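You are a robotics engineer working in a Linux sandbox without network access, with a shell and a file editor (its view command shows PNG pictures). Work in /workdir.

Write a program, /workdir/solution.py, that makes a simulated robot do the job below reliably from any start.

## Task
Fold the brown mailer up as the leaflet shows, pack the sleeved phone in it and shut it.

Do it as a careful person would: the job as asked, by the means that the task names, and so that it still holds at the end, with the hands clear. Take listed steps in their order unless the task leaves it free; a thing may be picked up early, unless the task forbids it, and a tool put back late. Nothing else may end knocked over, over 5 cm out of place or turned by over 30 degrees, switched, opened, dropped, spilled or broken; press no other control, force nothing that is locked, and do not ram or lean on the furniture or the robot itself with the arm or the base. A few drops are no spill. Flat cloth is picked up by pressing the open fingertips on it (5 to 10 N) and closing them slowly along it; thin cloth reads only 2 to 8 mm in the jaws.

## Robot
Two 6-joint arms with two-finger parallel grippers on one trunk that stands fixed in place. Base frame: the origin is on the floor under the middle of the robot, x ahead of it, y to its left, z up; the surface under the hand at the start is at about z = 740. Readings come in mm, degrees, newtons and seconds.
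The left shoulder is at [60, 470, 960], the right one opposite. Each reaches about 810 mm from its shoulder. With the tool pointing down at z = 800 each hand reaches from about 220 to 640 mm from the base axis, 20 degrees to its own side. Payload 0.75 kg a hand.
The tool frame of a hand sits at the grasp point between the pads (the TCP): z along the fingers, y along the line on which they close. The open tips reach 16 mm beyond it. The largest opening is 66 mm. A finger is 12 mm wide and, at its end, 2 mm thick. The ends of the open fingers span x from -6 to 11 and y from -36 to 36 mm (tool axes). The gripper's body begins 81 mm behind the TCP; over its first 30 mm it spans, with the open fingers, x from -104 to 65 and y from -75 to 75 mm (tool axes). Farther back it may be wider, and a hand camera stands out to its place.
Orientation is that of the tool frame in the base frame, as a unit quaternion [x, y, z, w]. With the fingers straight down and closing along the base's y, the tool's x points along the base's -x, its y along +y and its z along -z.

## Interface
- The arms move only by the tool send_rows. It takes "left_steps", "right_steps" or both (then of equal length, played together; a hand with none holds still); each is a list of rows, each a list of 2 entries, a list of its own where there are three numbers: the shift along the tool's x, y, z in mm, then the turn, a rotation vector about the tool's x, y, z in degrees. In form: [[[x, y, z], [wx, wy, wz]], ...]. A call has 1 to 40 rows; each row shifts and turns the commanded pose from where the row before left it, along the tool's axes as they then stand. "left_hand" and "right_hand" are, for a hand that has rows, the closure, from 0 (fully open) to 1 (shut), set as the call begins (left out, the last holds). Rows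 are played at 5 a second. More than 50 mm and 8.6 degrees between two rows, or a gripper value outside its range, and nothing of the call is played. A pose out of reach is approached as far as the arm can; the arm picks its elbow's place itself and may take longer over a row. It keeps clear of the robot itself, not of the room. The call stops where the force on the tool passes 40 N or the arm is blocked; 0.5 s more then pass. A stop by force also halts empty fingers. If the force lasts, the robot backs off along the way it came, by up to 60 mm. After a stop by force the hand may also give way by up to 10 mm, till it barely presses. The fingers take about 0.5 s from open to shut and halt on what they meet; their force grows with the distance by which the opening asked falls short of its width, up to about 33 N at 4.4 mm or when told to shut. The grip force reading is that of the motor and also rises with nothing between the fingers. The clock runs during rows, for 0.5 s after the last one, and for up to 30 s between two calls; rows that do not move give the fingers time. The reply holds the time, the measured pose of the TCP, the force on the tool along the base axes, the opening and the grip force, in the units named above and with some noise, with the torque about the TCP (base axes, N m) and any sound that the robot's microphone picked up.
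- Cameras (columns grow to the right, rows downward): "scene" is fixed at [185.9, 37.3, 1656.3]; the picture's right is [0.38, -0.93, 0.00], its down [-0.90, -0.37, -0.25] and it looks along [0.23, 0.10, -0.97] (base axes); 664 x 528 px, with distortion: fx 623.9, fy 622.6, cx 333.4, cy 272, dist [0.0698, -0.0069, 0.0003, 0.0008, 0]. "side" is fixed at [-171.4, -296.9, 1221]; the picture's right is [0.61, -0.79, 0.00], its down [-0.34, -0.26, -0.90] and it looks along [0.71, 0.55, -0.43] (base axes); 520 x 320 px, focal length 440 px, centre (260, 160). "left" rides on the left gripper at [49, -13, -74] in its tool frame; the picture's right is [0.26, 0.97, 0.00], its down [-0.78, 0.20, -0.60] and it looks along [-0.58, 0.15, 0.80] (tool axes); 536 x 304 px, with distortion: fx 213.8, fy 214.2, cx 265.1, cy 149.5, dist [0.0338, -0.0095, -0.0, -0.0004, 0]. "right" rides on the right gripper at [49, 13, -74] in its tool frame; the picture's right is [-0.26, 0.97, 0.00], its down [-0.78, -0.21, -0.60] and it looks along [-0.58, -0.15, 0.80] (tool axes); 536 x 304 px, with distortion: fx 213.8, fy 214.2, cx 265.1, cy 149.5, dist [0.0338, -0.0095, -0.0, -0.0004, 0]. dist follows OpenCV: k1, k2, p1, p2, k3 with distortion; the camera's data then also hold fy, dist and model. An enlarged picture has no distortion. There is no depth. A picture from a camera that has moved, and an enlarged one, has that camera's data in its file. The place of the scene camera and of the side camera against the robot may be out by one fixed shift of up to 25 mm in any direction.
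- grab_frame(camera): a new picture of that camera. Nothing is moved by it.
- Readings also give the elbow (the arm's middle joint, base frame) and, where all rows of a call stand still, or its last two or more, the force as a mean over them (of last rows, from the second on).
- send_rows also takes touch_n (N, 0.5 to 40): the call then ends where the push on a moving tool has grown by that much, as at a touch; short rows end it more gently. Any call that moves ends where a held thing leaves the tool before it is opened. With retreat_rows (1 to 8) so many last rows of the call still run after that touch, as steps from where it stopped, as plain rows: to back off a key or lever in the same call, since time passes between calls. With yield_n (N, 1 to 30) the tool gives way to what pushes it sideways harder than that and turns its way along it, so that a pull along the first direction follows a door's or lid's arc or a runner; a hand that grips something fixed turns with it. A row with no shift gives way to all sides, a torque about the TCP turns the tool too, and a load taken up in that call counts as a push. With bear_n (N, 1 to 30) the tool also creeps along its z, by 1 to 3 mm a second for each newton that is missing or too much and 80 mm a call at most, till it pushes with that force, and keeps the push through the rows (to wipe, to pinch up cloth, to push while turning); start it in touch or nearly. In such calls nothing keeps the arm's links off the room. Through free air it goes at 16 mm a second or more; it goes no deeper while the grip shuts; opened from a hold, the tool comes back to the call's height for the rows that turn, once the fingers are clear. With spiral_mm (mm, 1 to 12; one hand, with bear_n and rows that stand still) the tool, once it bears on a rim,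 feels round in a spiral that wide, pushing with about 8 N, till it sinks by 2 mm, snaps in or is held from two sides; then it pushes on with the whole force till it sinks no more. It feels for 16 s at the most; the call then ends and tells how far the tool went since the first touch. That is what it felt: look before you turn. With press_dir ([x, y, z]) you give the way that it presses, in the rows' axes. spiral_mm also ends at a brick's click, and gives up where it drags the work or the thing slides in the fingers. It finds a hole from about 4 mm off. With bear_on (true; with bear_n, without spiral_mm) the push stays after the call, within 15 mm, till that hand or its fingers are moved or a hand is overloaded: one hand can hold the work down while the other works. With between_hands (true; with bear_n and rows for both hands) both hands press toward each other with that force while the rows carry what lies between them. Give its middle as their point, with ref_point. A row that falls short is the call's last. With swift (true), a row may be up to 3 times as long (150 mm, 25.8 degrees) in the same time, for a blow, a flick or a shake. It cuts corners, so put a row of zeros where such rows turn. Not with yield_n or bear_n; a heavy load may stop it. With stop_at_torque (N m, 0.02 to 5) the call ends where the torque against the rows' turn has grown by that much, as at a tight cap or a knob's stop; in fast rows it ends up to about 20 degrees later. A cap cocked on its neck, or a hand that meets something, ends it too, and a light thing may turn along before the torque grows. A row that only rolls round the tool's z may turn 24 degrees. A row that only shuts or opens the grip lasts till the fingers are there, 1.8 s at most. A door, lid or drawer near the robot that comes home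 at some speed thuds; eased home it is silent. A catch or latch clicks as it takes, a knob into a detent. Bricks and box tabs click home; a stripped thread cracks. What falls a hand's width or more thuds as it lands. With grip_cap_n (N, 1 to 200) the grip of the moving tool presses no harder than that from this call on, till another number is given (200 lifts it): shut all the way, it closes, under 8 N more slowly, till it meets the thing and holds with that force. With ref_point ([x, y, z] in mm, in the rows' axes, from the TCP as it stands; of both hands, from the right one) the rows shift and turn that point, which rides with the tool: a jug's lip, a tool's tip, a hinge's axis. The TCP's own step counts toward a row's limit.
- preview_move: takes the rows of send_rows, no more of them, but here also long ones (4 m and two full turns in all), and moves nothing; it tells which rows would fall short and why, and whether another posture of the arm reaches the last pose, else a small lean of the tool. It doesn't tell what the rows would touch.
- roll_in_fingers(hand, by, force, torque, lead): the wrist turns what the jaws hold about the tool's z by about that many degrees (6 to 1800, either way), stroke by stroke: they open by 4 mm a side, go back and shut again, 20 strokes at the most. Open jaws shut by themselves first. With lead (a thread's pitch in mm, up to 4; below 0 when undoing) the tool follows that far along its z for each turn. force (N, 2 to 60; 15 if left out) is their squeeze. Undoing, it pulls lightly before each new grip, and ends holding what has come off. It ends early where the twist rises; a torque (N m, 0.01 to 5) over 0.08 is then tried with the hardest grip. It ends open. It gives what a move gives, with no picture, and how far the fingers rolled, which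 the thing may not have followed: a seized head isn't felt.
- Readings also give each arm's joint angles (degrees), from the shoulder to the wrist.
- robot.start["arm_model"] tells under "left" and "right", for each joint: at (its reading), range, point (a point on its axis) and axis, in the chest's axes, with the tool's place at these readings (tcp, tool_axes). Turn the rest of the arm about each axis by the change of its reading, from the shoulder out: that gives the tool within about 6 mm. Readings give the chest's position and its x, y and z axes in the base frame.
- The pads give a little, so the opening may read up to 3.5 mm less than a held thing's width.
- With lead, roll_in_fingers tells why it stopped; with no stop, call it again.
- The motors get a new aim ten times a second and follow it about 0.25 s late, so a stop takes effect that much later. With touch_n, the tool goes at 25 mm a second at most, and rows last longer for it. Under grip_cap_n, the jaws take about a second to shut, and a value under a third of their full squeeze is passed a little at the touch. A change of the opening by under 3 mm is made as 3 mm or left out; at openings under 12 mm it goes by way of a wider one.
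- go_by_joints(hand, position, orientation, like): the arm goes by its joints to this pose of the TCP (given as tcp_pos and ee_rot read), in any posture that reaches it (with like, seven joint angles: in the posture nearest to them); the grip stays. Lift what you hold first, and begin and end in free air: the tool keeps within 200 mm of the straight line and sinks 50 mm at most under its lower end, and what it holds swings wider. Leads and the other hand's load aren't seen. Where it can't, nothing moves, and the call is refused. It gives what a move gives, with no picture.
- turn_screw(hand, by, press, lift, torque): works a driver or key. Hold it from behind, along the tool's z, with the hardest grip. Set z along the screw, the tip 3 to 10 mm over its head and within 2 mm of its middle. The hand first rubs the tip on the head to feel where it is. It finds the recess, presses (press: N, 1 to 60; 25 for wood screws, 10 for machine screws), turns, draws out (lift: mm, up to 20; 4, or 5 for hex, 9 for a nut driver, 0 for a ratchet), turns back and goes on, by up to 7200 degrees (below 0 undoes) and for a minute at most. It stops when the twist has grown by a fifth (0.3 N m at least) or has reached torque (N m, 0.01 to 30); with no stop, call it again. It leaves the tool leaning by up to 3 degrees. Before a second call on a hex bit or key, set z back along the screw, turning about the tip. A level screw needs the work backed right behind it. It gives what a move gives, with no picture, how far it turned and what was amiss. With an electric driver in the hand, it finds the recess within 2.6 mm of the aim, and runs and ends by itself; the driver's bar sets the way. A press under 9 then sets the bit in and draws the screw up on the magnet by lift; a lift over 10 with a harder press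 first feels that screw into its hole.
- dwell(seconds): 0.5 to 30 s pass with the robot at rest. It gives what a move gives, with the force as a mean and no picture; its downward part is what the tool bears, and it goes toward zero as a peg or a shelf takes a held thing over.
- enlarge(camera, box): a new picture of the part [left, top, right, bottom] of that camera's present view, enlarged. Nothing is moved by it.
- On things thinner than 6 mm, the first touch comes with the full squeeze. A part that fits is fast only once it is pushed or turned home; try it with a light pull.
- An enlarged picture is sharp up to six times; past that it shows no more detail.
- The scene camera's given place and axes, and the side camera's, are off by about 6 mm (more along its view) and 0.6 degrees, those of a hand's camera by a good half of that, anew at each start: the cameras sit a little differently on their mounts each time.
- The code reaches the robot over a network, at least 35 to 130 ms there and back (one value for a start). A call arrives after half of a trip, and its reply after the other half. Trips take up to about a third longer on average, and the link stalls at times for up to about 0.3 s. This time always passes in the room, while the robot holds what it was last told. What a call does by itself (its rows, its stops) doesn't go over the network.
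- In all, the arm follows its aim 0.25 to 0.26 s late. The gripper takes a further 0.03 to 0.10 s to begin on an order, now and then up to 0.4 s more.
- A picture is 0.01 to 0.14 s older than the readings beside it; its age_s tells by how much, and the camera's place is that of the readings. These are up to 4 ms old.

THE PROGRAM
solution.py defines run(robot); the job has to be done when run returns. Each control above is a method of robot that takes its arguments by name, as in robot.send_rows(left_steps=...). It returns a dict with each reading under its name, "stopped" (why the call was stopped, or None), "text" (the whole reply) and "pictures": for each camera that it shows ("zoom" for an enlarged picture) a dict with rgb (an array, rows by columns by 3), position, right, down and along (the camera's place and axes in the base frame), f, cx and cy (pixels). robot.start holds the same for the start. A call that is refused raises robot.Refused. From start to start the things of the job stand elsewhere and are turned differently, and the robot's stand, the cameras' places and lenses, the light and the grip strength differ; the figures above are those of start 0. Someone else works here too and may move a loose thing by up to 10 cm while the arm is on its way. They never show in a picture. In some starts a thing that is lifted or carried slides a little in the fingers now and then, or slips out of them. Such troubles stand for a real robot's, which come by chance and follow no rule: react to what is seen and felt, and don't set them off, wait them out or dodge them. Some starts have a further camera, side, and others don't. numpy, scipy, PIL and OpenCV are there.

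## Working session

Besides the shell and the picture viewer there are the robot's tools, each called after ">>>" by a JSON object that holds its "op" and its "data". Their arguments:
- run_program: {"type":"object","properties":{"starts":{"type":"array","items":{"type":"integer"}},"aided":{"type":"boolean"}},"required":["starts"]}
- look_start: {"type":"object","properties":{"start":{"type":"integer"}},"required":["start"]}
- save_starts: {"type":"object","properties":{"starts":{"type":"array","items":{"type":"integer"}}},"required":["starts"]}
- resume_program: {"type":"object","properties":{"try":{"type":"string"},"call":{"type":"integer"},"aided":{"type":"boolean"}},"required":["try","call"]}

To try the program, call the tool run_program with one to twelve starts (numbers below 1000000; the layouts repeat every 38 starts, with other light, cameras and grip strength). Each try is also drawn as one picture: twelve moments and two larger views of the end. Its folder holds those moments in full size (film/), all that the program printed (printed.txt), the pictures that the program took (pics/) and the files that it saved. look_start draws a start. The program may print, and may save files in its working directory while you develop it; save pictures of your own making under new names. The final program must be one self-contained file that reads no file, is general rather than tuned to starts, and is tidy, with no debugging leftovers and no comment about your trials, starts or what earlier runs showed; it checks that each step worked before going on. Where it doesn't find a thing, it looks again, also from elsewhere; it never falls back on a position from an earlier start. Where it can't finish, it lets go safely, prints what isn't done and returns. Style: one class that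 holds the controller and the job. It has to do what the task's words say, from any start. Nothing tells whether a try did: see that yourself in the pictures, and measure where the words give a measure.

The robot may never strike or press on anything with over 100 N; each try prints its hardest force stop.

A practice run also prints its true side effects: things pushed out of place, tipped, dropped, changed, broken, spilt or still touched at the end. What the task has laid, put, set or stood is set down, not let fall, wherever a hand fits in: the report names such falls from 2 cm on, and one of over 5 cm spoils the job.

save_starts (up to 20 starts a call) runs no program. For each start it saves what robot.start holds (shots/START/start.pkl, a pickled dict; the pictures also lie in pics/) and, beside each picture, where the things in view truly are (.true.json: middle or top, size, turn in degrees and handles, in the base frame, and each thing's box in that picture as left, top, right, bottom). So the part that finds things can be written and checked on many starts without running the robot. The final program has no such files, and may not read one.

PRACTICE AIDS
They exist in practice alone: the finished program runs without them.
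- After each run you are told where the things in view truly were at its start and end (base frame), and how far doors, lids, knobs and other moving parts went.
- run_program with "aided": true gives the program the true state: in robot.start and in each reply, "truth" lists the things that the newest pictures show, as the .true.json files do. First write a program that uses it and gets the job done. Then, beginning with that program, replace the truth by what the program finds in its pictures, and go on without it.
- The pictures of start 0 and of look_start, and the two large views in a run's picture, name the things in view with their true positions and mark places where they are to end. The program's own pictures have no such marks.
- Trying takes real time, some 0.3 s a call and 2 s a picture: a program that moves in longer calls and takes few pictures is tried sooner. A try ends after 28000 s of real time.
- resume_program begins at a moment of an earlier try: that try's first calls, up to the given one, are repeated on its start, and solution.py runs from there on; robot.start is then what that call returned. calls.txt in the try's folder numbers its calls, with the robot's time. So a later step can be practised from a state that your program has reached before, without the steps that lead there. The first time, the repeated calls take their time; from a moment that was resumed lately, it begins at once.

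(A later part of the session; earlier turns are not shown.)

```bash
cd /workdir; cat src/e_ops.py
```

```text
    # ------------------------------------------------------------ handling the mailer

    def at(self, position, axes, point=TIP):
        """Tool pose from a position and axes in the mailer's frame."""
        return self.box @ place(position, axes, point)

    def along(self, vector):
        return self.box[:3, :3] @ np.asarray(vector, float)

    def hold(self, hand, x, y, axes, opening=OPEN, force=14, up=50, z=CARD):
        """Hold the card down with both fingertips."""
        corners = [np.array([u, v * (opening / 2 + 2), 16]) for u in (-2.5, 9.5) for v in (-1, 1)]
        low = min((axes @ corner)[2] for corner in corners)
        self.contact[hand] = np.mean([corner for corner in corners if (axes @ corner)[2] < low + .1], axis=0)
        target = self.at((x, y, z), axes, self.contact[hand])
        self.enter(hand, pose((0, 0, up)) @ target, opening)
        self.press(hand, target, force)

    def hold_side(self, hand, force=14):
        """Hold the mailer down by the side flap next to a hand, be it flat or latched."""
        s = -SIDE[hand]
        x, z = (88, 47.6) if f'{hand} outer' in self.fixed else (112, CARD)
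        self.hold(hand, s * x, 0, aim(90 + s * 90, 45), 40, force, z=z)

    def keep_clear(self, poses, angles):
        """Poses of the mailer, shifted to keep its raised parts off the robot's stand and all of it off the
        leaflet. Where it is too narrow between the two, they are taken to a lane farther left."""
        def limits(box):
            x, y, z = apply(box, outline).T
            most = (np.interp(y, ACROSS, self.far) + .5 * (z - TABLE) - x).min() - 10
            return (STAND[0] - 4 - x[z > TABLE + 20]).max(initial=-200), most

        def aside(lane):
            return [pose((0, max(0, lane - box[1, 3]), 0)) @ box for box in poses]

        def cost(lane):
            return lane + 20 * max(0, *(least - most for least, most in map(limits, aside(lane))))

        outline = carried(frame_stack(np.eye(4), angles)[RIM_PANEL], RIM_POINT)
        poses = aside(min(range(LANE, round(min(LANE, *(box[1, 3] for box in poses))) - 11, -10), key=cost))
        return [pose((max(least, min(0, most)), 0, 0)) @ box for box, (least, most) in zip(poses, map(limits, poses))]

    def route(self, goal):
        """Poses that turn the mailer about its middle on its way to a goal."""
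        middle = pose(BLANK_MIDDLE)
        poses = self.keep_clear([p @ inv(middle) for p in between(self.box @ middle, goal @ middle)], self.angle)
        return [self.box] + [p for a, b in zip([self.box] + poses, poses + [goal]) if not near(a, b, 1, .2)
                             for p in between(a, b, 12, 4)[1:]]

    def finger_track(self, hand, spot, route):
        """Tool poses that keep the fingertips on a spot of the blank along a route, and the room they leave."""
        def track(lean, boxes):
            places = [(apply(box, spot), wrap(yaw_of(box) - yaw_of(route[len(route) // 2]))) for box in boxes]
            return [place(position, upright(hand, position, heading, lean)) for position, heading in places]

        probes = [route[i] for i in np.linspace(0, len(route) - 1, 4).astype(int)]
        rooms = {lean: min(12, self.room(hand, track(lean, probes))) for lean in (8, 16, 26, 36)}
        lean = max(rooms, key=rooms.get)
        return (lambda: track(lean, route)), rooms[lean]

    def slide_blank(self, goal):
        """Drag the flat blank with both hands toward a goal, as far as one hold allows."""
        def usable(hand, route):
            return [spot for spot in spots if min(apply(box, spot)[0] for box in route) > self.edge + 20
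                    and self.finger_track(hand, spot, route)[1] > 5]

        def drag(holds):
            self.drag({hand: self.finger_track(hand, spot, route)[0]() for hand, spot in holds})

        inside = cv2.erode(np.uint8(BLANK > 0), np.ones((57, 57), np.uint8), borderValue=0)
        spots = [(x, y, CARD) for x in range(-168, 169, 28) for y in range(-84, 226, 28)
                 if inside[2 * (y + BLANK_CORNER[1]), 2 * (x + BLANK_CORNER[0])]]
        whole, turn = self.route(goal), abs(wrap(yaw_of(goal) - yaw_of(self.box)))
        for part in np.array([1, .7, .4, .2]) * min(1, 75 / max(1, turn)):
            route = whole[:max(2, round(part * len(whole)))]
            middle = route[len(route) // 2]
            pairs = [(apply(middle, pair[0]) - apply(middle, pair[1]), pair)
                     for pair in itertools.product(*(usable(hand, route) for hand in HANDS))]
            pairs = [(min(gap[1], 280) - .5 * abs(gap[0]), pair) for gap, pair in pairs if gap[1] > 200]
            if pairs:
                return drag(zip(HANDS, max(pairs)[1]))
        route = self.route(pose(apply(goal, BLANK_MIDDLE) - apply(self.box, BLANK_MIDDLE)) @ self.box)
        choices = [(norm(spot - BLANK_MIDDLE), (hand, spot)) for hand in HANDS for spot in usable(hand, route)]
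        if not choices:
            raise Trouble('the blank is out of reach')
        drag([min(choices)[1]])

    def tow(self, route):
        """Drag the mailer along a route with a hand on each of its side flaps."""
        tracks = {}
        for hand in HANDS:
            s = -SIDE[hand]
            spot = (s * 88, -6, 52) if f'{hand} outer' in self.fixed else (s * 112, -6, 7)
            tracks[hand] = max(([box @ place(spot, aim(90 + s * turn, 44)) for box in route] for turn in (90, 110, 130)),
                               key=lambda track: min(4, self.room(hand, track)))
        self.drag(tracks, 9, 0)

    def drag(self, tracks, force=7, opening=12):
        """Press on the mailer and slide it, each hand along its track, to the end or till a fingertip drops off."""
        for hand, track in tracks.items():
            self.contact[hand] = TIP
            self.enter(hand, pose((0, 0, 30)) @ track[0], opening, out=50, up=60)
            self.press(hand, track[0], force)
        for first in range(0, len(track) - 1, 6):
            commands, heights = {}, {hand: apply(self.where(hand), TIP)[2] for hand in tracks}
            for hand, track in tracks.items():
                lift = pose((0, 0, heights[hand] - apply(track[first], TIP)[2]))
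                poses = [lift @ target for target in track[first:first + 7]]
                moves = np.diff([p[:3, 3] for p in poses], axis=0)
                forces = [force * (.6 * move / max(1, norm(move)) - (0, 0, 1)) for move in moves]
                path = [self.solve(hand, p) for p in poses[1:]]
                commands[hand] = self.commands(hand, path + path[-1:], forces + forces[-1:])
            self.send(commands)
            if any(apply(self.where(hand), TIP)[2] < heights[hand] - 2 for hand in tracks):
                break
        self.dbg('dragged', 'left')
        self.dbg('dragged', 'right')
        for hand in tracks:
            self.gate[hand] = pose((0, 50 * SIDE[hand], 90)) @ self.wanted(hand)
            self.leave(hand, up=25)

    def flap_tool(self, crease, inward, roll):
        """For a flap on a crease: a function from (inward distance, height, dip, finger point) to a tool
        pose with the jaws across the crease, and the sign of the outer finger."""
        axis = np.array([cos(inward), sin(inward), 0])
        outer = -np.sign(aim(inward, 90, roll)[:, 1] @ axis)
        return (lambda a, z, dip, point: self.at(np.array([*crease, z]) + a * axis, aim(inward, dip, roll), point)), outer

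    def pry(self, hand, crease, inward, roll, reach):
        """Pinch a flat flap between its edge and a fingertip behind its crease, and tip it up off the table.
        The hand first rocks from one fingertip to the other, to feel how it has both of them down."""
        def tilt(angle):
            return place(pivot, tool(0, 0, 90 + angle, TIP)[:3, :3], self.contact[hand])

        def heights():
            return apply(self.where(hand), [fingertip(finger, opening) for finger in (-outer, outer)])[:, 2]

        tool, outer = self.flap_tool(crease, inward, roll)
        opening = reach + 11
        self.contact[hand] = fingertip(-outer, opening)
        start = tool(4, CARD, 91, self.contact[hand])
        self.enter(hand, pose((0, 0, 30)) @ start, opening, out=60)
        self.press(hand, start, 16)
        self.dbg('pressed', hand)
        pivot, inner_height = apply(self.wanted(hand), self.contact[hand]), heights()[0]
        self.follow(hand, [pose((0, 0, opening * sin(max(0, -4 - a)))) @ tilt(a) for a in steps(1, -8, 1.5)])
        touch_heights, level = (inner_height, heights()[1]), -8
        for _ in range(2):
            level -= math.degrees((np.diff(heights() - touch_heights)[0] + .2) / opening)
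            self.glide(hand, tilt(level), 2, 1)
        self.stay(hand, 9, force=self.along((3 * cos(inward), 3 * sin(inward), -20)), grip=reach - 12, grip_cap_n=10.5)
        self.dbg('pinched', hand)
        width = self.reply[hand + '_opening']
        if width < reach - 8:
            raise Trouble('the fingers missed the edge of the flap')
        self.contact[hand] = fingertip(-outer, width)
        self.follow(hand, [tilt(a) for a in steps(level, level + 3, .3)])
        self.dbg('lifted', hand)
        last = level + 3
        for angle, seconds in ((23, 4), (31, 9)):
            ahead = [a for a in steps(last, angle + level, .6) if self.room(hand, [tilt(a)]) > 1]
            if ahead and self.reply[hand + '_gripper_force'] > 3:
                self.follow(hand, [tilt(a) for a in ahead])
                self.dbg('lifted', hand)
                self.wait(seconds)
                last = ahead[-1]
        self.dbg('held', hand)
        self.follow(hand, [tilt(a) for a in steps(last, last / 2, 2)])
        self.goal[hand] = self.joints(hand)
        self.stay(hand, 3, force=(0, 0, -2))
        self.stay(hand, 3, force=(0, 0, 3), grip=opening, grip_cap_n=200)
        self.force[hand] = np.zeros(3)
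        self.shift(hand, -40 * self.wanted(hand)[:3, 2], 10)
        self.leave(hand)

    def bend(self, hand, poses, forces, calls, **options):
        """Follow poses against a load, in several calls, and make up for the arm's give after each."""
        extra = np.zeros(3)
        for part in np.array_split(np.arange(len(poses)), calls):
            self.follow(hand, [pose(extra) @ poses[i] for i in part], [forces[i] for i in part], **options)
            point = self.contact[hand]
            extra = np.clip(extra + .7 * (apply(poses[part[-1]], point) - apply(self.where(hand), point)), -10, 10)
            self.dbg('bend', hand)
        return extra

    def raise_flap(self, hand, crease, inward, axes, edge, first, last, force, opening=30, overlap=7, further=None):
        """Get a finger behind the edge of a flap and carry the flap round its crease."""
        way = np.array([cos(inward), sin(inward), 0])
        outer = -np.sign(axes[:, 1] @ (way + (0, 0, 1)))
        dip = math.degrees(math.atan2(-outer * axes[:, 1] @ way, -outer * axes[2, 1]))
        self.contact[hand] = point = fingertip(outer, opening)

        def at(angle):
            slope = max(angle, dip)
            a, z = edge(angle) - MID * np.array([sin(angle), cos(angle)])
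            tip = min(overlap, (z - 4.5) / sin(dip))
            return self.at(np.array([*crease, z - tip * sin(slope)]) + (a + tip * cos(slope)) * way, axes, point)

        start, axis = at(first), self.along(way)
        size = max(3, 250 / norm(edge(0)))
        self.enter(hand, pose(-40 * axis + (0, 0, 15 + overlap)) @ start, opening, out=30)
        self.glide(hand, pose(-40 * axis + (0, 0, 7)) @ start, 8)
        way_in = line(self.wanted(hand), start, 4, 1)
        self.bend(hand, way_in, [np.zeros(3)] * len(way_in), 3, touch_n=20)
        self.dbg('under', hand)
        angles = steps(first, last, size)
        forces = [force * min(1, (a - first) / 12) * (sin(a) * axis + (0, 0, cos(a))) for a in angles]
        extra = self.bend(hand, [at(a) for a in angles], forces, 4)
        self.follow(hand, [pose(extra) @ at(last)])
        self.dbg('there', hand)
        way_back = further() if further else []
        self.wait(12)
        self.dbg('held', hand)
        self.stay(hand, 3, force=(0, 0, 0))
        for target in way_back + [at(last)]:
            self.glide(hand, target, 8, 3)
        angles = steps(last, max(first, .5 * last), size)
        self.follow(hand, [at(a) for a in angles], [np.zeros(3)] * len(angles))
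        self.shift(hand, -15 * axis + (0, 0, 10))
        self.dbg('off', hand)
        self.shift(hand, (0, 0, 15 + overlap))
        self.gate[hand] = pose((0, 60 * SIDE[hand], 60)) @ self.wanted(hand)
        self.leave(hand)

    def grip_track(self, hand, spot, azimuth, route):
        """Tool poses that hold a thing by a wall, at a spot in its frame, along a route, and the room they leave."""
        def tool(thing, heading, lean):
            position = apply(thing, spot)
            return place(position, upright(hand, position, yaw_of(thing) + heading, lean))

        tracks = [[tool(thing, azimuth + turn, lean) for thing in route] for lean in (0, 6, 12) for turn in (0, 180)]
        return max(((track, min(12, self.room(hand, track))) for track in tracks), key=lambda way: way[1])

    def carry(self, hand, track, squeeze=15, opening=30):
        """Take a thing by a wall and slide it along a track."""
        self.enter(hand, pose((0, 0, 50)) @ track[0], opening, out=60, up=50)
        self.glide(hand, track[0], 10)
        self.stay(hand, 7, grip=0, grip_cap_n=squeeze)
        self.dbg('gripped', hand)
        self.follow(hand, track)
        self.stay(hand, 4, grip=opening - 6, grip_cap_n=200)
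        self.shift(hand, (0, 0, 50), 12)
        self.gate[hand] = pose((0, 80 * SIDE[hand], 50)) @ self.wanted(hand)
        self.leave(hand)

    def frame(self, name, **angles):
        """The frame of a panel, with some creases at other angles than they now have."""
        return panel_frames(self.box, {**self.angle, **angles})[name]

    def push_round(self, hand, name, spot, axes, last, force, finger=0, opening=0):
        """Push a flap round its crease, past where it is to stand, and let it spring back."""
        def at(angle):
            return touching(self.frame(name, **{name: angle}), spot, self.box[:3, :3] @ axes(angle), finger, opening)

        first = self.angle[name]
        start = at(first - 17)
        self.contact[hand] = fingertip(finger, opening)
        self.enter(hand, pose(-45 * start[:3, 2]) @ start, 2 * opening, out=60, up=50)
        self.glide(hand, start, 10, touch_n=20)
        self.stay(hand, 3, grip=opening)
        angles = steps(first - 17, last, 6)
        forces = [force * np.clip((a - first) / 30, 0, 1) * self.frame(name, **{name: a})[:3, 2] for a in angles]
        extra = self.bend(hand, [at(a) for a in angles], forces, 4)
        self.follow(hand, [pose(extra) @ at(last)])
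        self.wait(10)
        self.dbg('held', hand)
        angles = steps(last, .47 * last, 6)
        self.follow(hand, [at(a) for a in angles], [np.zeros(3)] * len(angles))
        self.shift(hand, -45 * self.wanted(hand)[:3, 2])
        self.dbg('off', hand)
        self.gate[hand] = pose((0, 60 * SIDE[hand], 50)) @ self.wanted(hand)
        self.leave(hand)

    def fold_front_ear(self, hand):
        """Straddle the ear and push it low down, so that the wall is not tipped in and the ear does not dig in."""
        s = -SIDE[hand]
        axes = lambda a: leaning(s * np.interp(a, (10, 80), (0, 8)), np.interp(a, (50, 120), (-6, 0)),
                                 -90 - s * np.interp(a, (-90, -40, 10, 80), (150, 90, 90, 0)))
        self.push_round(hand, f'{hand} front ear', (s * 128, -65, 0), axes, 147, 2, s, 24)

    def fold_back_ear(self, hand):
        s = -SIDE[hand]
        axes = lambda a: leaning(s * 44, np.interp(a, (100, 150), (0, -10)), -90)
        self.push_round(hand, f'{hand} back ear', (s * 128, 70, 0), axes, 148, 2)

    def lid_edge(self, back):
        return span((45, 104.5, 39), (back, self.angle['lid'], self.angle['tuck']))

    def raise_back(self, hand, force):
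        """Carry the back wall over by the edge of the lid, then bear on the wall itself."""
        axes = aim(-5, 58)

        def bear():
            stops = [touching(self.frame(name, back=136), (-10, y, 0), self.box[:3, :3] @ axes) for name, y in (('lid', 170), ('back', 93))]
            for stop in stops:
                way = line(self.wanted(hand), stop, 6, 1)
                self.bend(hand, way, [np.array([0, 0, -2.])] * len(way), 3)
            self.goal[hand] = self.joints(hand)
            self.stay(hand, 5, force=force * self.along((0, -.35, -.94)))
            self.dbg('borne', hand)
            return stops[::-1]

        self.raise_flap(hand, (-10, 54), -90, axes, self.lid_edge, self.angle['back'], 134, 1.5, 0, 22, bear)

    def raise_side(self, hand):
        """Carry a side flap up against the ears and over, and set its top crease under the back of a finger."""
        s = -SIDE[hand]
        _, top, inner = loose = [self.angle[f'{hand} {name}'] for name in ('outer', 'top', 'inner')]
        shapes = np.array([loose, (90, top + 8, inner + 6), (90, max(60, top + 9), max(45, inner + 7))])
        totals = shapes.sum(1)
        edge = lambda total: span((45, 6.9, 42.2), [np.interp(total, totals, crease) for crease in shapes.T])
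        axes = lambda lean: leaning(s * lean, 0, -90 + s * 10)

        def bear():
            self.contact[hand] = point = np.array([3.5, -np.sign(axes(52)[2, 1]) * 25.4, -6])
            way = line(self.wanted(hand), self.at((s * 86.5, -14, 49), axes(52), point), 3, 2)
            self.bend(hand, way, [self.along((-s * 2, 0, -8))] * len(way), 2)
            self.goal[hand] = self.joints(hand)
            self.stay(hand, 5, force=self.along((-s * 4, 0, -23)))
            self.dbg('borne', hand)
            return []

        self.raise_flap(hand, (s * 93.2, -14), 90 + s * 90, axes(42), edge, totals[0], totals[2], 3.5, overlap=16, further=bear)

    def roll_over(self, hand):
        """Roll the top of a side flap over the ears, till the double wall stands between the fingers."""
        s = -SIDE[hand]
        inward = self.along((-s, 0, 0))
        inner = np.sign(leaning(0, 0, -90)[0, 1] * -s)
        loose = np.array([self.angle[f'{hand} {name}'] for name in ('outer', 'top', 'inner')])
        first = min(200, loose.sum())
        shapes = np.array([loose, np.minimum(90, loose + (205 - first) * np.array([.45, .4, .15])), (90, 90, 52), (90, 90, 90)])
        shape = lambda total: [np.interp(total, (first, 205, 232, 270), crease) for crease in shapes.T]

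        def touch(total):
            return span((45, 6.9, np.interp(total, (215, 245), (24, 36))), shape(total)) - MID * np.array([sin(total), cos(total)])

        def at(total, lean=22, opening=48):
            a, z = touch(total)
            return self.at((s * (93.2 - a), -8, z), leaning(s * lean, -7, -90), fingertip(inner, opening))

        self.contact[hand] = fingertip(inner, 48)
        self.enter(hand, pose(-22 * inward + (0, 0, 30)) @ at(first), 48, out=30, up=40)
        self.glide(hand, pose(22 * (-sin(first) * inward - (0, 0, cos(first)))) @ at(first), 8)
        self.glide(hand, at(first), 6)
        angles = steps(first, 205, 6)
        forces = [4 * min(1, 1.3 * (a - first) / (205 - first)) * (sin(a) * inward + (0, 0, cos(a))) for a in angles]
        self.bend(hand, [at(a) for a in angles], forces, 3)
        for total, lean, down in ((205, 20, 4), (218, 16, 4), (232, 10, 4), (245, 0, 3)):
            a, z = touch(total)
            opening = max((a - wall[0] + MID) * cos(lean) + (z - wall[1]) * sin(lean)
                          for wall in (span((r,), shape(total)[:1]) for r in (z - 28 * sin(lean), 45)))
            self.force[hand] = (90 - shapes[1, 0]) / 8 * inward - (0, 0, down)
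            self.glide(hand, at(total, lean, opening), 3, 2, grip=opening + 2)
            self.dbg(f'roll {total}', hand)

    def astride(self, hand, lean=0, z=15):
        """Tool pose with a side wall between the fingers."""
        s = -SIDE[hand]
        return self.at((s * (90.5 - .2 * abs(lean)), -8, z), leaning(s * lean, -7, -90))

    def pinch_wall(self, hand):
        """Pinch a double wall. Its tabs rub over the base, so the hand rocks to lift the inner wall along;
        once they are over their slots, the fingers ease off and stroke the wall down."""
        self.contact[hand] = TIP
        self.force[hand] = np.zeros(3)
        for squeeze in (15, 18, 22, 28):
            self.glide(hand, self.astride(hand, -5, 14), 2, 2, grip=0, grip_cap_n=8)
            self.dbg('leant', hand)
            self.stay(hand, 5, grip=0, grip_cap_n=squeeze)
            self.dbg('pinched', hand)
            self.glide(hand, self.astride(hand, 6, 16), 1, 1)
            self.dbg('rocked', hand)
            if self.reply[hand + '_opening'] < 11.5:
                break
        else:
            raise Trouble('the double wall did not close')
        self.glide(hand, self.astride(hand, -3), 1, 1, grip=0, grip_cap_n=16)
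        self.dbg('back', hand)
        for squeeze in (12, 9):
            self.stay(hand, 10, force=(0, 0, -18), grip=0, grip_cap_n=squeeze)
            self.dbg('pulled', hand)
        self.goal[hand] = self.joints(hand)
        self.stay(hand, 4, force=(0, 0, 0), grip=26, grip_cap_n=200)
        self.dbg('opened', hand)
        self.shift(hand, (0, 0, 58), 12)

    def seat_tabs(self, hand):
        """Press the top of a double wall flat, and along it till both of its tabs have clicked."""
        s = -SIDE[hand]
        for y in (-4, 16, -26):
            top = self.at((s * 86.7, y, 49), leaning(s * 2, -14 - .3 * max(y, 0), -90))
            self.glide(hand, pose((0, 0, 18)) @ top, grip=0)
            self.press(hand, top, 14)
            self.stay(hand, 6, force=(0, 0, -22))
            self.dbg('pressed', hand)
            self.stay(hand, 3, force=(0, 0, 0))
            self.shift(hand, (0, 0, 18), 12)
            self.dbg('seated', hand)
            if self.clicks >= 2:
                break
        self.gate[hand] = pose((0, 80 * SIDE[hand], 60)) @ top
        self.leave(hand)
```

```bash
cd /workdir; cat src/g_job.py src/f_lid.py src/z_tail.py
```

```text
    # ------------------------------------------------------------ the job

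    def attempt(self, what, done, step, look, tries=8):
        """Repeat a step, and look at its result, till it has worked."""
        for number in range(tries):
            if done():
                return
            if number:
                print(f'{what}: once more')
            try:
                step()
            except (Trouble, self.robot.Refused) as trouble:
                print(f'{what}: {trouble}')
                self.withdraw()
            look()
        if not done():
            raise Trouble(f'could not {what}')

    def fold(self, what, creases, least, step, dragged=()):
        """Bend some creases till their angles add up to enough; others may be dragged along."""
        self.attempt(what, lambda: sum(self.angle[name] for name in creases) >= least, step,
                     lambda: self.look(*creases, *dragged))

    def station(self, x, y, mm=14, degrees=5):
        """Bring the mailer to a place where its lid points away from the robot."""
        def step():
            route, wall = self.route(goal), inv(self.box) @ self.frame('front')
            rightward = wrap(yaw_of(self.box) + 90) > 30 or y < self.box[1, 3] - 20
            for hand in HANDS[::-1] if rightward else HANDS:
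                track, room = self.grip_track(hand, apply(wall, (-SIDE[hand] * 30, -78, MID)), 0, route)
                if room > 0 and self.angle['lid'] < 25 and hand not in failed:
                    failed.add(hand)
                    self.carry(hand, track)
                    failed.clear()
                    break
            else:
                failed.clear()
                self.tow(route)
            self.box = goal

        failed = set()
        goal, = self.keep_clear([on_table(x, y, -90)], self.angle)
        self.attempt('move the mailer', lambda: near(self.box, goal, mm, degrees), step, self.look)

    def carry_tray(self, goal, avoid):
        """Slide the tray by a side of its rim that is well away from some points."""
        def merit(grip):
            spot = apply(self.tray, grip[0])
            return min(norm(avoid[:, :2] - spot[:2], axis=1).min(), 40) + grip[1] / 6 - .05 * spot[1]

        grips = [((x * 63, y * 93, 5.5), 90 * abs(x)) for x, y in ((1, 0), (-1, 0), (0, 1), (0, -1))]
        self.carry('right', self.grip_track('right', *max(grips, key=merit), between(self.tray, goal))[0], 30, 24)

    def park_tray(self):
        """Slide the tray aside, out of the way of the flaps."""
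        def goal():
            width = apply(self.tray, TRAY)[:, 1].max() - self.tray[1, 3]
            return on_table(np.clip(self.tray[0, 3], 360, 400), min(self.tray[1, 3], -222 - width), yaw_of(self.tray))

        def step():
            self.find_phone()
            if not self.tray_moved:
                self.tray_place = self.tray
            edge = [(x, y, 0) for x in (-28, 0, 28) for y in np.linspace(-63, 63, 9)]
            self.carry_tray(goal(), np.vstack([apply(self.phone, edge), apply(self.box, RIM_POINT)]))
            self.tray_moved = True

        self.find_tray()
        self.tray_place = self.tray
        self.attempt('slide the tray aside', lambda: near(self.tray, goal(), 14, 14), step, self.find_tray)

    def prepare(self):
        """Learn the room and the arms, clear the middle of the table and lay the blank there, its lid to the left."""
        for hand in sorted(HANDS, key=lambda hand: -SIDE[hand] * self.where(hand)[1, 3]):
            self.jump(hand, self.rest_pose(hand))
        self.survey()
        self.find_limits()
        self.park_tray()
        self.find_blank()
        goal, = self.keep_clear([on_table(345, 8, 0)], {'front': 90})
        self.attempt('lay the blank ready', lambda: near(self.box, goal, 12, 4), lambda: self.slide_blank(goal),
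                     self.find_blank, 16)
        self.survey()

    def raise_walls(self):
        """Stand the front and back walls up. The tuck flap is tipped up too, as a handle for the back wall."""
        def front():
            self.hold('left', 0, 0, aim(-90, 45))
            self.raise_flap('right', (-25, -54), 90, aim(90, 48, 90), lambda a: span((45,), (a,)),
                            self.angle['front'], 145, 6.2)
            self.leave('left', 20)

        def back_half():
            self.hold('right', 0, 8, aim(90, 55))
            self.raise_flap('left', (0, 54), -90, aim(-90, 48, -90), self.lid_edge,
                            self.angle['back'], 90, 1.6, overlap=20)
            self.leave('right', 20)

        def back():
            self.station(318, np.clip(self.box[1, 3], 70, LANE), 12, 4)
            self.hold('right', 118, -6, aim(180, 43), 18)
            self.raise_back('left', min(26, next(forces)))
            self.leave('right', 10)

        def lift():
            self.pry('left' if self.box[1, 3] > 45 else 'right', (-45, -54), 90, 90, 45)

        forces = itertools.count(17, 3)
        self.fold('lift the front wall', ['front'], 8, lift)
        self.fold('lift the tuck flap', ['tuck'], 8, lambda: self.pry('left', (0, 203.5), -90, -90, 39))
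        self.fold('raise the front wall', ['front'], 78, front, ['left front ear', 'right front ear'])
        self.fold('lift the back wall', ['back'], 30, back_half)
        self.fold('raise the back wall', ['back'], 83, back, ['left back ear', 'right back ear'])

    def fold_ears(self):
        def step():
            self.station(368, 15, 16, 6)
            self.hold_side(OTHER[hand])
            push(hand)
            self.leave(OTHER[hand], 10)

        for hand in HANDS[::-1]:
            for end, push in (('back', self.fold_back_ear), ('front', self.fold_front_ear)):
                ear = f'{hand} {end} ear'
                self.angle[ear] = min(self.angle[ear], 0)   # raising a wall only bends its ears outward
                self.fold(f'fold the {ear}', [ear], 72, step)

    def fold_side(self, hand):
        """Stand a side flap up, roll it over the ears and latch its tabs in the base."""
        s, other = -SIDE[hand], OTHER[hand]
        names = [f'{hand} {part}' for part in ('outer', 'top', 'inner')]

        def lift():
            self.station(350, 20 + s * 20)
            self.pry(hand, (s * 145.1, -8), 90 + s * 90, -s * 90, 42.2)

        def stand():
            self.station(350, 20 + s * 20, 20, 6)
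            self.hold(other, -s * 32, -8, leaning(-s * 22, -5, -90), 0)
            self.raise_side(hand)
            self.leave(other, 10)

        def stand_up():
            self.fold(f'lift the {hand} side flap', names, 8, lift)
            self.fold(f'raise the {hand} side wall', names, 85, stand)

        def latch():
            stand_up()
            self.station(350, 20 + s * 20, 20, 6)
            self.hold_side(other)
            if self.angle[names[0]] < 80:
                self.clicks = 0
                self.roll_over(hand)
            else:
                self.enter(hand, self.astride(hand, z=65), 34, out=60, up=30)
                self.glide(hand, self.astride(hand), 8)
            self.pinch_wall(hand)
            self.seat_tabs(hand)
            self.leave(other, 10)

        def press_home():
            self.hold(hand, s * 81, 0, aim(90 + s * 90, 32), 40, 20, z=46)
            self.leave(hand, 10)
            pressed.append(hand)

        stand_up()
        self.attempt(f'latch the {hand} side wall', lambda: self.angle[names[0]] >= 80 and self.clicks >= 2, latch,
                     lambda: self.look(*names))
        latched, pressed = names + [f'{hand} front ear', f'{hand} back ear'], []
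        self.angle.update(dict.fromkeys(latched, 90))
        self.fixed.update(latched)
        self.attempt(f'press the {hand} side wall home', lambda: pressed, press_home, self.look)

    def fold_sides(self):
        for hand in HANDS[::-1]:
            self.fold_side(hand)

    def pack_phone(self):
        def inside():
            return (abs(apply(inv(self.box), self.phone[:3, 3])[:2]) < (30, 28)).all()

        def step():
            self.station(365, -5)
            self.find_phone(170)
            self.pack('right', self.phone @ pose((0, 0, 16)))

        def look():
            self.look()
            self.find_phone()

        self.find_phone()
        self.attempt('pack the phone', inside, step, look)

    def shut_lid(self):
        """Bend the wings and the tuck flap of the lid, and shut it with all three inside."""
        def wing():
            self.station(365, 0, 25, 8)
            self.clamp_lid(OTHER[hand])
            self.fold_wing(hand)
            self.unclamp(OTHER[hand])

        def bend():
            self.station(370, -8, 14, 6)
            self.bend_tuck('right', next(angles))

        def lower():
            self.station(370, -8, 18, 7)
            self.hold('left', -89, -27, aim(0, 45), 30, z=47.6)
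            self.lower_lid('right')

        def shut():
            self.station(366, -8, 30, 12)
            self.hold_hinge('left')
            self.look('lid')
            self.tuck_in('right')

        angles = itertools.count(94, 4)
        for hand in HANDS:
            self.fold(f'bend the {hand} wing', [f'{hand} wing'], 78, wing)
        self.look('tuck', 'lid')
        self.fold('bend the tuck flap', ['tuck'], 41, bend, ['lid'])
        self.fold('lower the lid', ['lid'], 28, lower)
        self.fold('shut the lid', ['lid'], 86, shut, ['tuck'])

    def return_tray(self):
        """Slide the mailer out of the tray's place, and the tray back."""
        def make_room():
            goal = on_table(self.box[0, 3], clear + 15, yaw_of(self.box))
            self.drag({'left': self.finger_track('left', (0, 0, 47), between(self.box, goal))[0]()}, 10)
            self.box = goal

        def home():
            half_turns = round((yaw_of(self.tray) - yaw_of(self.tray_place)) / 180)
            return self.tray_place @ pose(turn=rot(z=180 * half_turns))

        clear = apply(self.tray_place, TRAY)[:, 1].max() + 140
        self.attempt('slide the mailer aside', lambda: self.box[1, 3] > clear, make_room, self.look)
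        self.find_tray()
        self.attempt('slide the tray back', lambda: near(self.tray, home(), 14, 14),
                     lambda: self.carry_tray(home(), self.box[None, :3, 3]), self.find_tray)

    def run(self):
        stages = {'make room for the work': self.prepare,
                  'raise the front and back walls': self.raise_walls,
                  'fold the ears in': self.fold_ears,
                  'latch the side walls': self.fold_sides,
                  'pack the phone': self.pack_phone,
                  'shut the lid': self.shut_lid,
                  'put the tray back': self.return_tray}
        try:
            for what, stage in list(stages.items()):
                stage()
                del stages[what]
            print('The phone is packed and the mailer is shut.')
        except Exception as trouble:
            print(f'Gave up: {trouble}. Not done: {", ".join(stages)}.')
            self.withdraw()

    # ------------------------------------------------------------ packing and shutting

    def pack(self, hand, phone):
        """Take the phone by its long sides and lay it in the mailer."""
        s = -SIDE[hand]
        grip = place(apply(phone, (0, 0, -2)), aim(s * ((s * yaw_of(phone) + 90) % 180), 90))
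        self.contact[hand] = TIP
        self.enter(hand, pose((0, 0, 40)) @ grip, OPEN, out=0, up=60)
        way_down = line(self.wanted(hand), grip, 5, 1)
        self.bend(hand, way_down, [np.zeros(3)] * len(way_down), 3, touch_n=20)
        self.stay(hand, 7, grip=0, grip_cap_n=20)
        self.dbg('gripped', hand)
        if not 49 < self.reply[hand + '_opening'] < 62:
            raise Trouble('the fingers missed the phone')
        self.force[hand] = np.array([0, 0, 2.])
        at = lambda x, y, z: self.at((x, y, z), leaning(0, -13, 90 + s * 90))
        try:
            for stop in (pose((0, 0, 28)) @ grip, at(s * 190, -22, 44), at(s * 190, -22, 77), at(0, -19, 77), at(0, -17, 56)):
                self.glide(hand, stop, 16, 5, loaded=True)
                self.dbg('carried', hand)
                if self.reply[hand + '_opening'] < 45:
                    raise Trouble('the phone slipped out of the fingers')
            way_down = line(self.wanted(hand), at(0, 2, 20), 4, 1)
            self.bend(hand, way_down, [self.force[hand]] * len(way_down), 3, loaded=True)
        except Trouble:
            if self.reply[hand + '_opening'] > 45:           # set the phone down on what is under it
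                self.shift(hand, (0, 0, TABLE + 12 - apply(self.where(hand), TIP)[2]), 4, loaded=True, touch_n=12)
            raise
        self.dbg('down', hand)
        self.stay(hand, 3, force=(0, 0, -3), loaded=True)
        self.dbg('set', hand)
        self.stay(hand, 4, force=(0, 0, 0), grip=OPEN, grip_cap_n=200)
        self.dbg('open', hand)
        self.glide(hand, at(0, 0, 36), 5)
        self.glide(hand, at(0, -22, 66), 8)
        self.glide(hand, at(s * 200, -30, 100))
        self.gate[hand] = None
        self.leave(hand)

    def clamp_lid(self, hand):
        """Hold the upright lid by its top and bear down on it, so that the mailer cannot turn."""
        s, lid = -SIDE[hand], self.frame('lid')
        axes = lid[:3, :3] @ rot(-90) @ leaning(s * 35, 0, 90 + s * 90)
        target = place(apply(lid, (-s * 8, 200, MID)), axes)
        self.contact[hand] = TIP
        self.enter(hand, pose(-60 * axes[:, 2]) @ target, 40, out=60, up=30)
        self.glide(hand, target, 10)
        self.stay(hand, 5, grip=0)
        self.goal[hand] = self.joints(hand)
        self.stay(hand, force=(0, 0, -14))

    def unclamp(self, hand):
        self.stay(hand, 3, force=(0, 0, 0))
        self.stay(hand, 4, grip=40)
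        self.shift(hand, -60 * self.wanted(hand)[:3, 2], 15)
        self.leave(hand)

    def fold_wing(self, hand):
        s = -SIDE[hand]
        axes = lambda a: leaning(s * 52, np.interp(a, (0, 90, 160), (12, 0, -12)), -90)
        self.push_round(hand, f'{hand} wing', (s * 109, 168, 0), axes, 158, 4)

    def bend_tuck(self, hand, last):
        """Pinch the end of the tuck flap and turn it about its crease while the lid stands upright."""
        s, first = -SIDE[hand], self.angle['tuck']
        at = lambda angle: self.frame('tuck', tuck=angle) @ place((s * 57, 224, MID), aim(-90 - s * 68, 0, -s * 90))
        self.contact[hand] = TIP
        self.enter(hand, at(first) @ pose((0, 0, -50)), 44, out=60, up=30)
        self.glide(hand, at(first), 10)
        self.stay(hand, 5, grip=0)
        self.dbg('pinched', hand)
        if self.reply[hand + '_opening'] < .8:
            raise Trouble('the fingers missed the tuck flap')
        angles = steps(first, last, 4)
        self.follow(hand, [at(a) for a in angles], [(0, 0, -4)] * len(angles))
        self.wait(12)
        self.dbg('held', hand)
        self.follow(hand, [at(a) for a in steps(last, .6 * last, 5)])
        self.stay(hand, force=(0, 0, 0), grip=16)
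        self.shift(hand, -50 * self.wanted(hand)[:3, 2], 12)
        self.dbg('off', hand)
        self.gate[hand] = pose((0, 60 * SIDE[hand], 40)) @ self.wanted(hand)
        self.leave(hand)

    def lower_lid(self, hand):
        """Bring the lid well down, with its corner between the fingertips. The other
        hand, which holds the mailer, makes way before the lid's wing reaches it."""
        s, first, opening = -SIDE[hand], self.angle['lid'], 18
        heading = 90 + s * 90
        self.contact[hand] = point = fingertip(-np.sign(aim(heading, 90)[1, 1]), opening)

        def at(lid):
            axes = leaning(s * 16, np.interp(lid, (30, 64), (0, -6)), heading)
            return place(apply(self.frame('tuck', lid=lid), (0, 214.5, 2)), self.box[:3, :3] @ axes, point)

        def lead(start, end, calls):
            angles = steps(start, end, 3)
            forces = [self.along((0, -np.interp(a, (10, 35), (2.5, 0)), -np.interp(a, (10, 45), (5, 3)))) for a in angles]
            self.bend(hand, [at(a) for a in angles], forces, calls)

        self.enter(hand, pose((0, 0, 30)) @ at(first), opening, out=60, up=20)
        self.glide(hand, pose((0, 0, -1)) @ at(first), 4)
        self.stay(hand, force=(0, 0, -5))
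        self.dbg('bend', hand)
        lead(first, 40, 3)
        self.leave(OTHER[hand], 10)
        lead(40, 64, 2)
        self.wait(10)
        self.dbg('held', hand)
        angles = steps(64, 32, 4)
        self.follow(hand, [at(a) for a in angles], [np.zeros(3)] * len(angles))
        self.shift(hand, (0, 0, 25))
        self.leave(hand)

    def hold_hinge(self, hand):
        """Bear on the lowered lid next to its hinge."""
        s = -SIDE[hand]
        lid = max(48, self.angle['lid'])
        x, y, z = apply(inv(self.box) @ self.frame('lid', lid=lid), (s * 34, np.interp(self.angle['lid'], (40, 53), (107, 103.5)), 0))
        self.hold(hand, x, y, leaning(s * 47, 0, 90 + s * 90), 0, 5, z=z)
        self.stay(hand, force=self.along((0, -4, -16)))
        self.dbg('backed', hand)

    def tuck_in(self, hand):
        """Straddle the corner of the lid: one finger pushes the tuck flap in, the other the lid down."""
        s, other = -SIDE[hand], OTHER[hand]
        lid, tuck, opening = self.angle['lid'], self.angle['tuck'], 40
        if lid > 66:
            raise Trouble('the lid is too low for its flap to swing in')
        heading = 90 + s * 90
        front = -np.sign(aim(heading, 90)[1, 1])
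        axes = lambda lid: self.box[:3, :3] @ leaning(s * 10, -np.interp(lid, (64, 76, 90), (14, 23, 25)), heading)

        def lead(*stages):
            poses, forces = [], []
            for start, end in zip(np.array(stages), np.array(stages[1:])):
                for t in steps(0, 1, 1 / (abs(end - start) / (3, 5)).max()):
                    a, b = start + (end - start) * t
                    frame = self.frame('tuck', lid=a, tuck=b)
                    poses.append(place(apply(frame, (0, 228.5, -.5)), axes(a), fingertip(front, opening)))
                    forces.append(max(0, b - tuck) * .13 * frame[:3, 2] - (0, 0, 2 * (a > 60)))
            return poses, forces

        poses, forces = lead((lid, tuck - 25), (lid, tuck), (max(lid, 54), tuck + 8))
        self.contact[hand] = fingertip(front, opening)
        self.enter(hand, pose((0, 0, 25)) @ poses[0], opening, out=60, up=30)
        self.glide(hand, poses[0], 8)
        self.bend(hand, poses, forces, 2)
        self.bend(hand, *lead((max(lid, 54), tuck + 8), (max(lid, 59), 90), (63, 107), (72, 105), (76, 100)), 6)
        self.contact[hand] = fingertip(-front, opening)
        on_lid = lambda a, y: place(apply(self.frame('lid', lid=a), (0, y, 0)), axes(a), self.contact[hand])
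        poses = [on_lid(76, y) for y in (171, 175, 179, 183)] + [on_lid(a, 183) for a in steps(76, 92, 2)]
        self.bend(hand, poses, [np.array([0, 0, -3.])] * len(poses), 3)
        self.goal[hand] = self.joints(hand)
        self.stay(hand, force=(0, 0, -10))
        self.dbg('pressed', hand)
        self.leave(other, up=20)
        self.wait(10)
        self.dbg('shut', hand)
        self.leave(hand, up=40)


def run(robot):
    MailerJob(robot).run()
```

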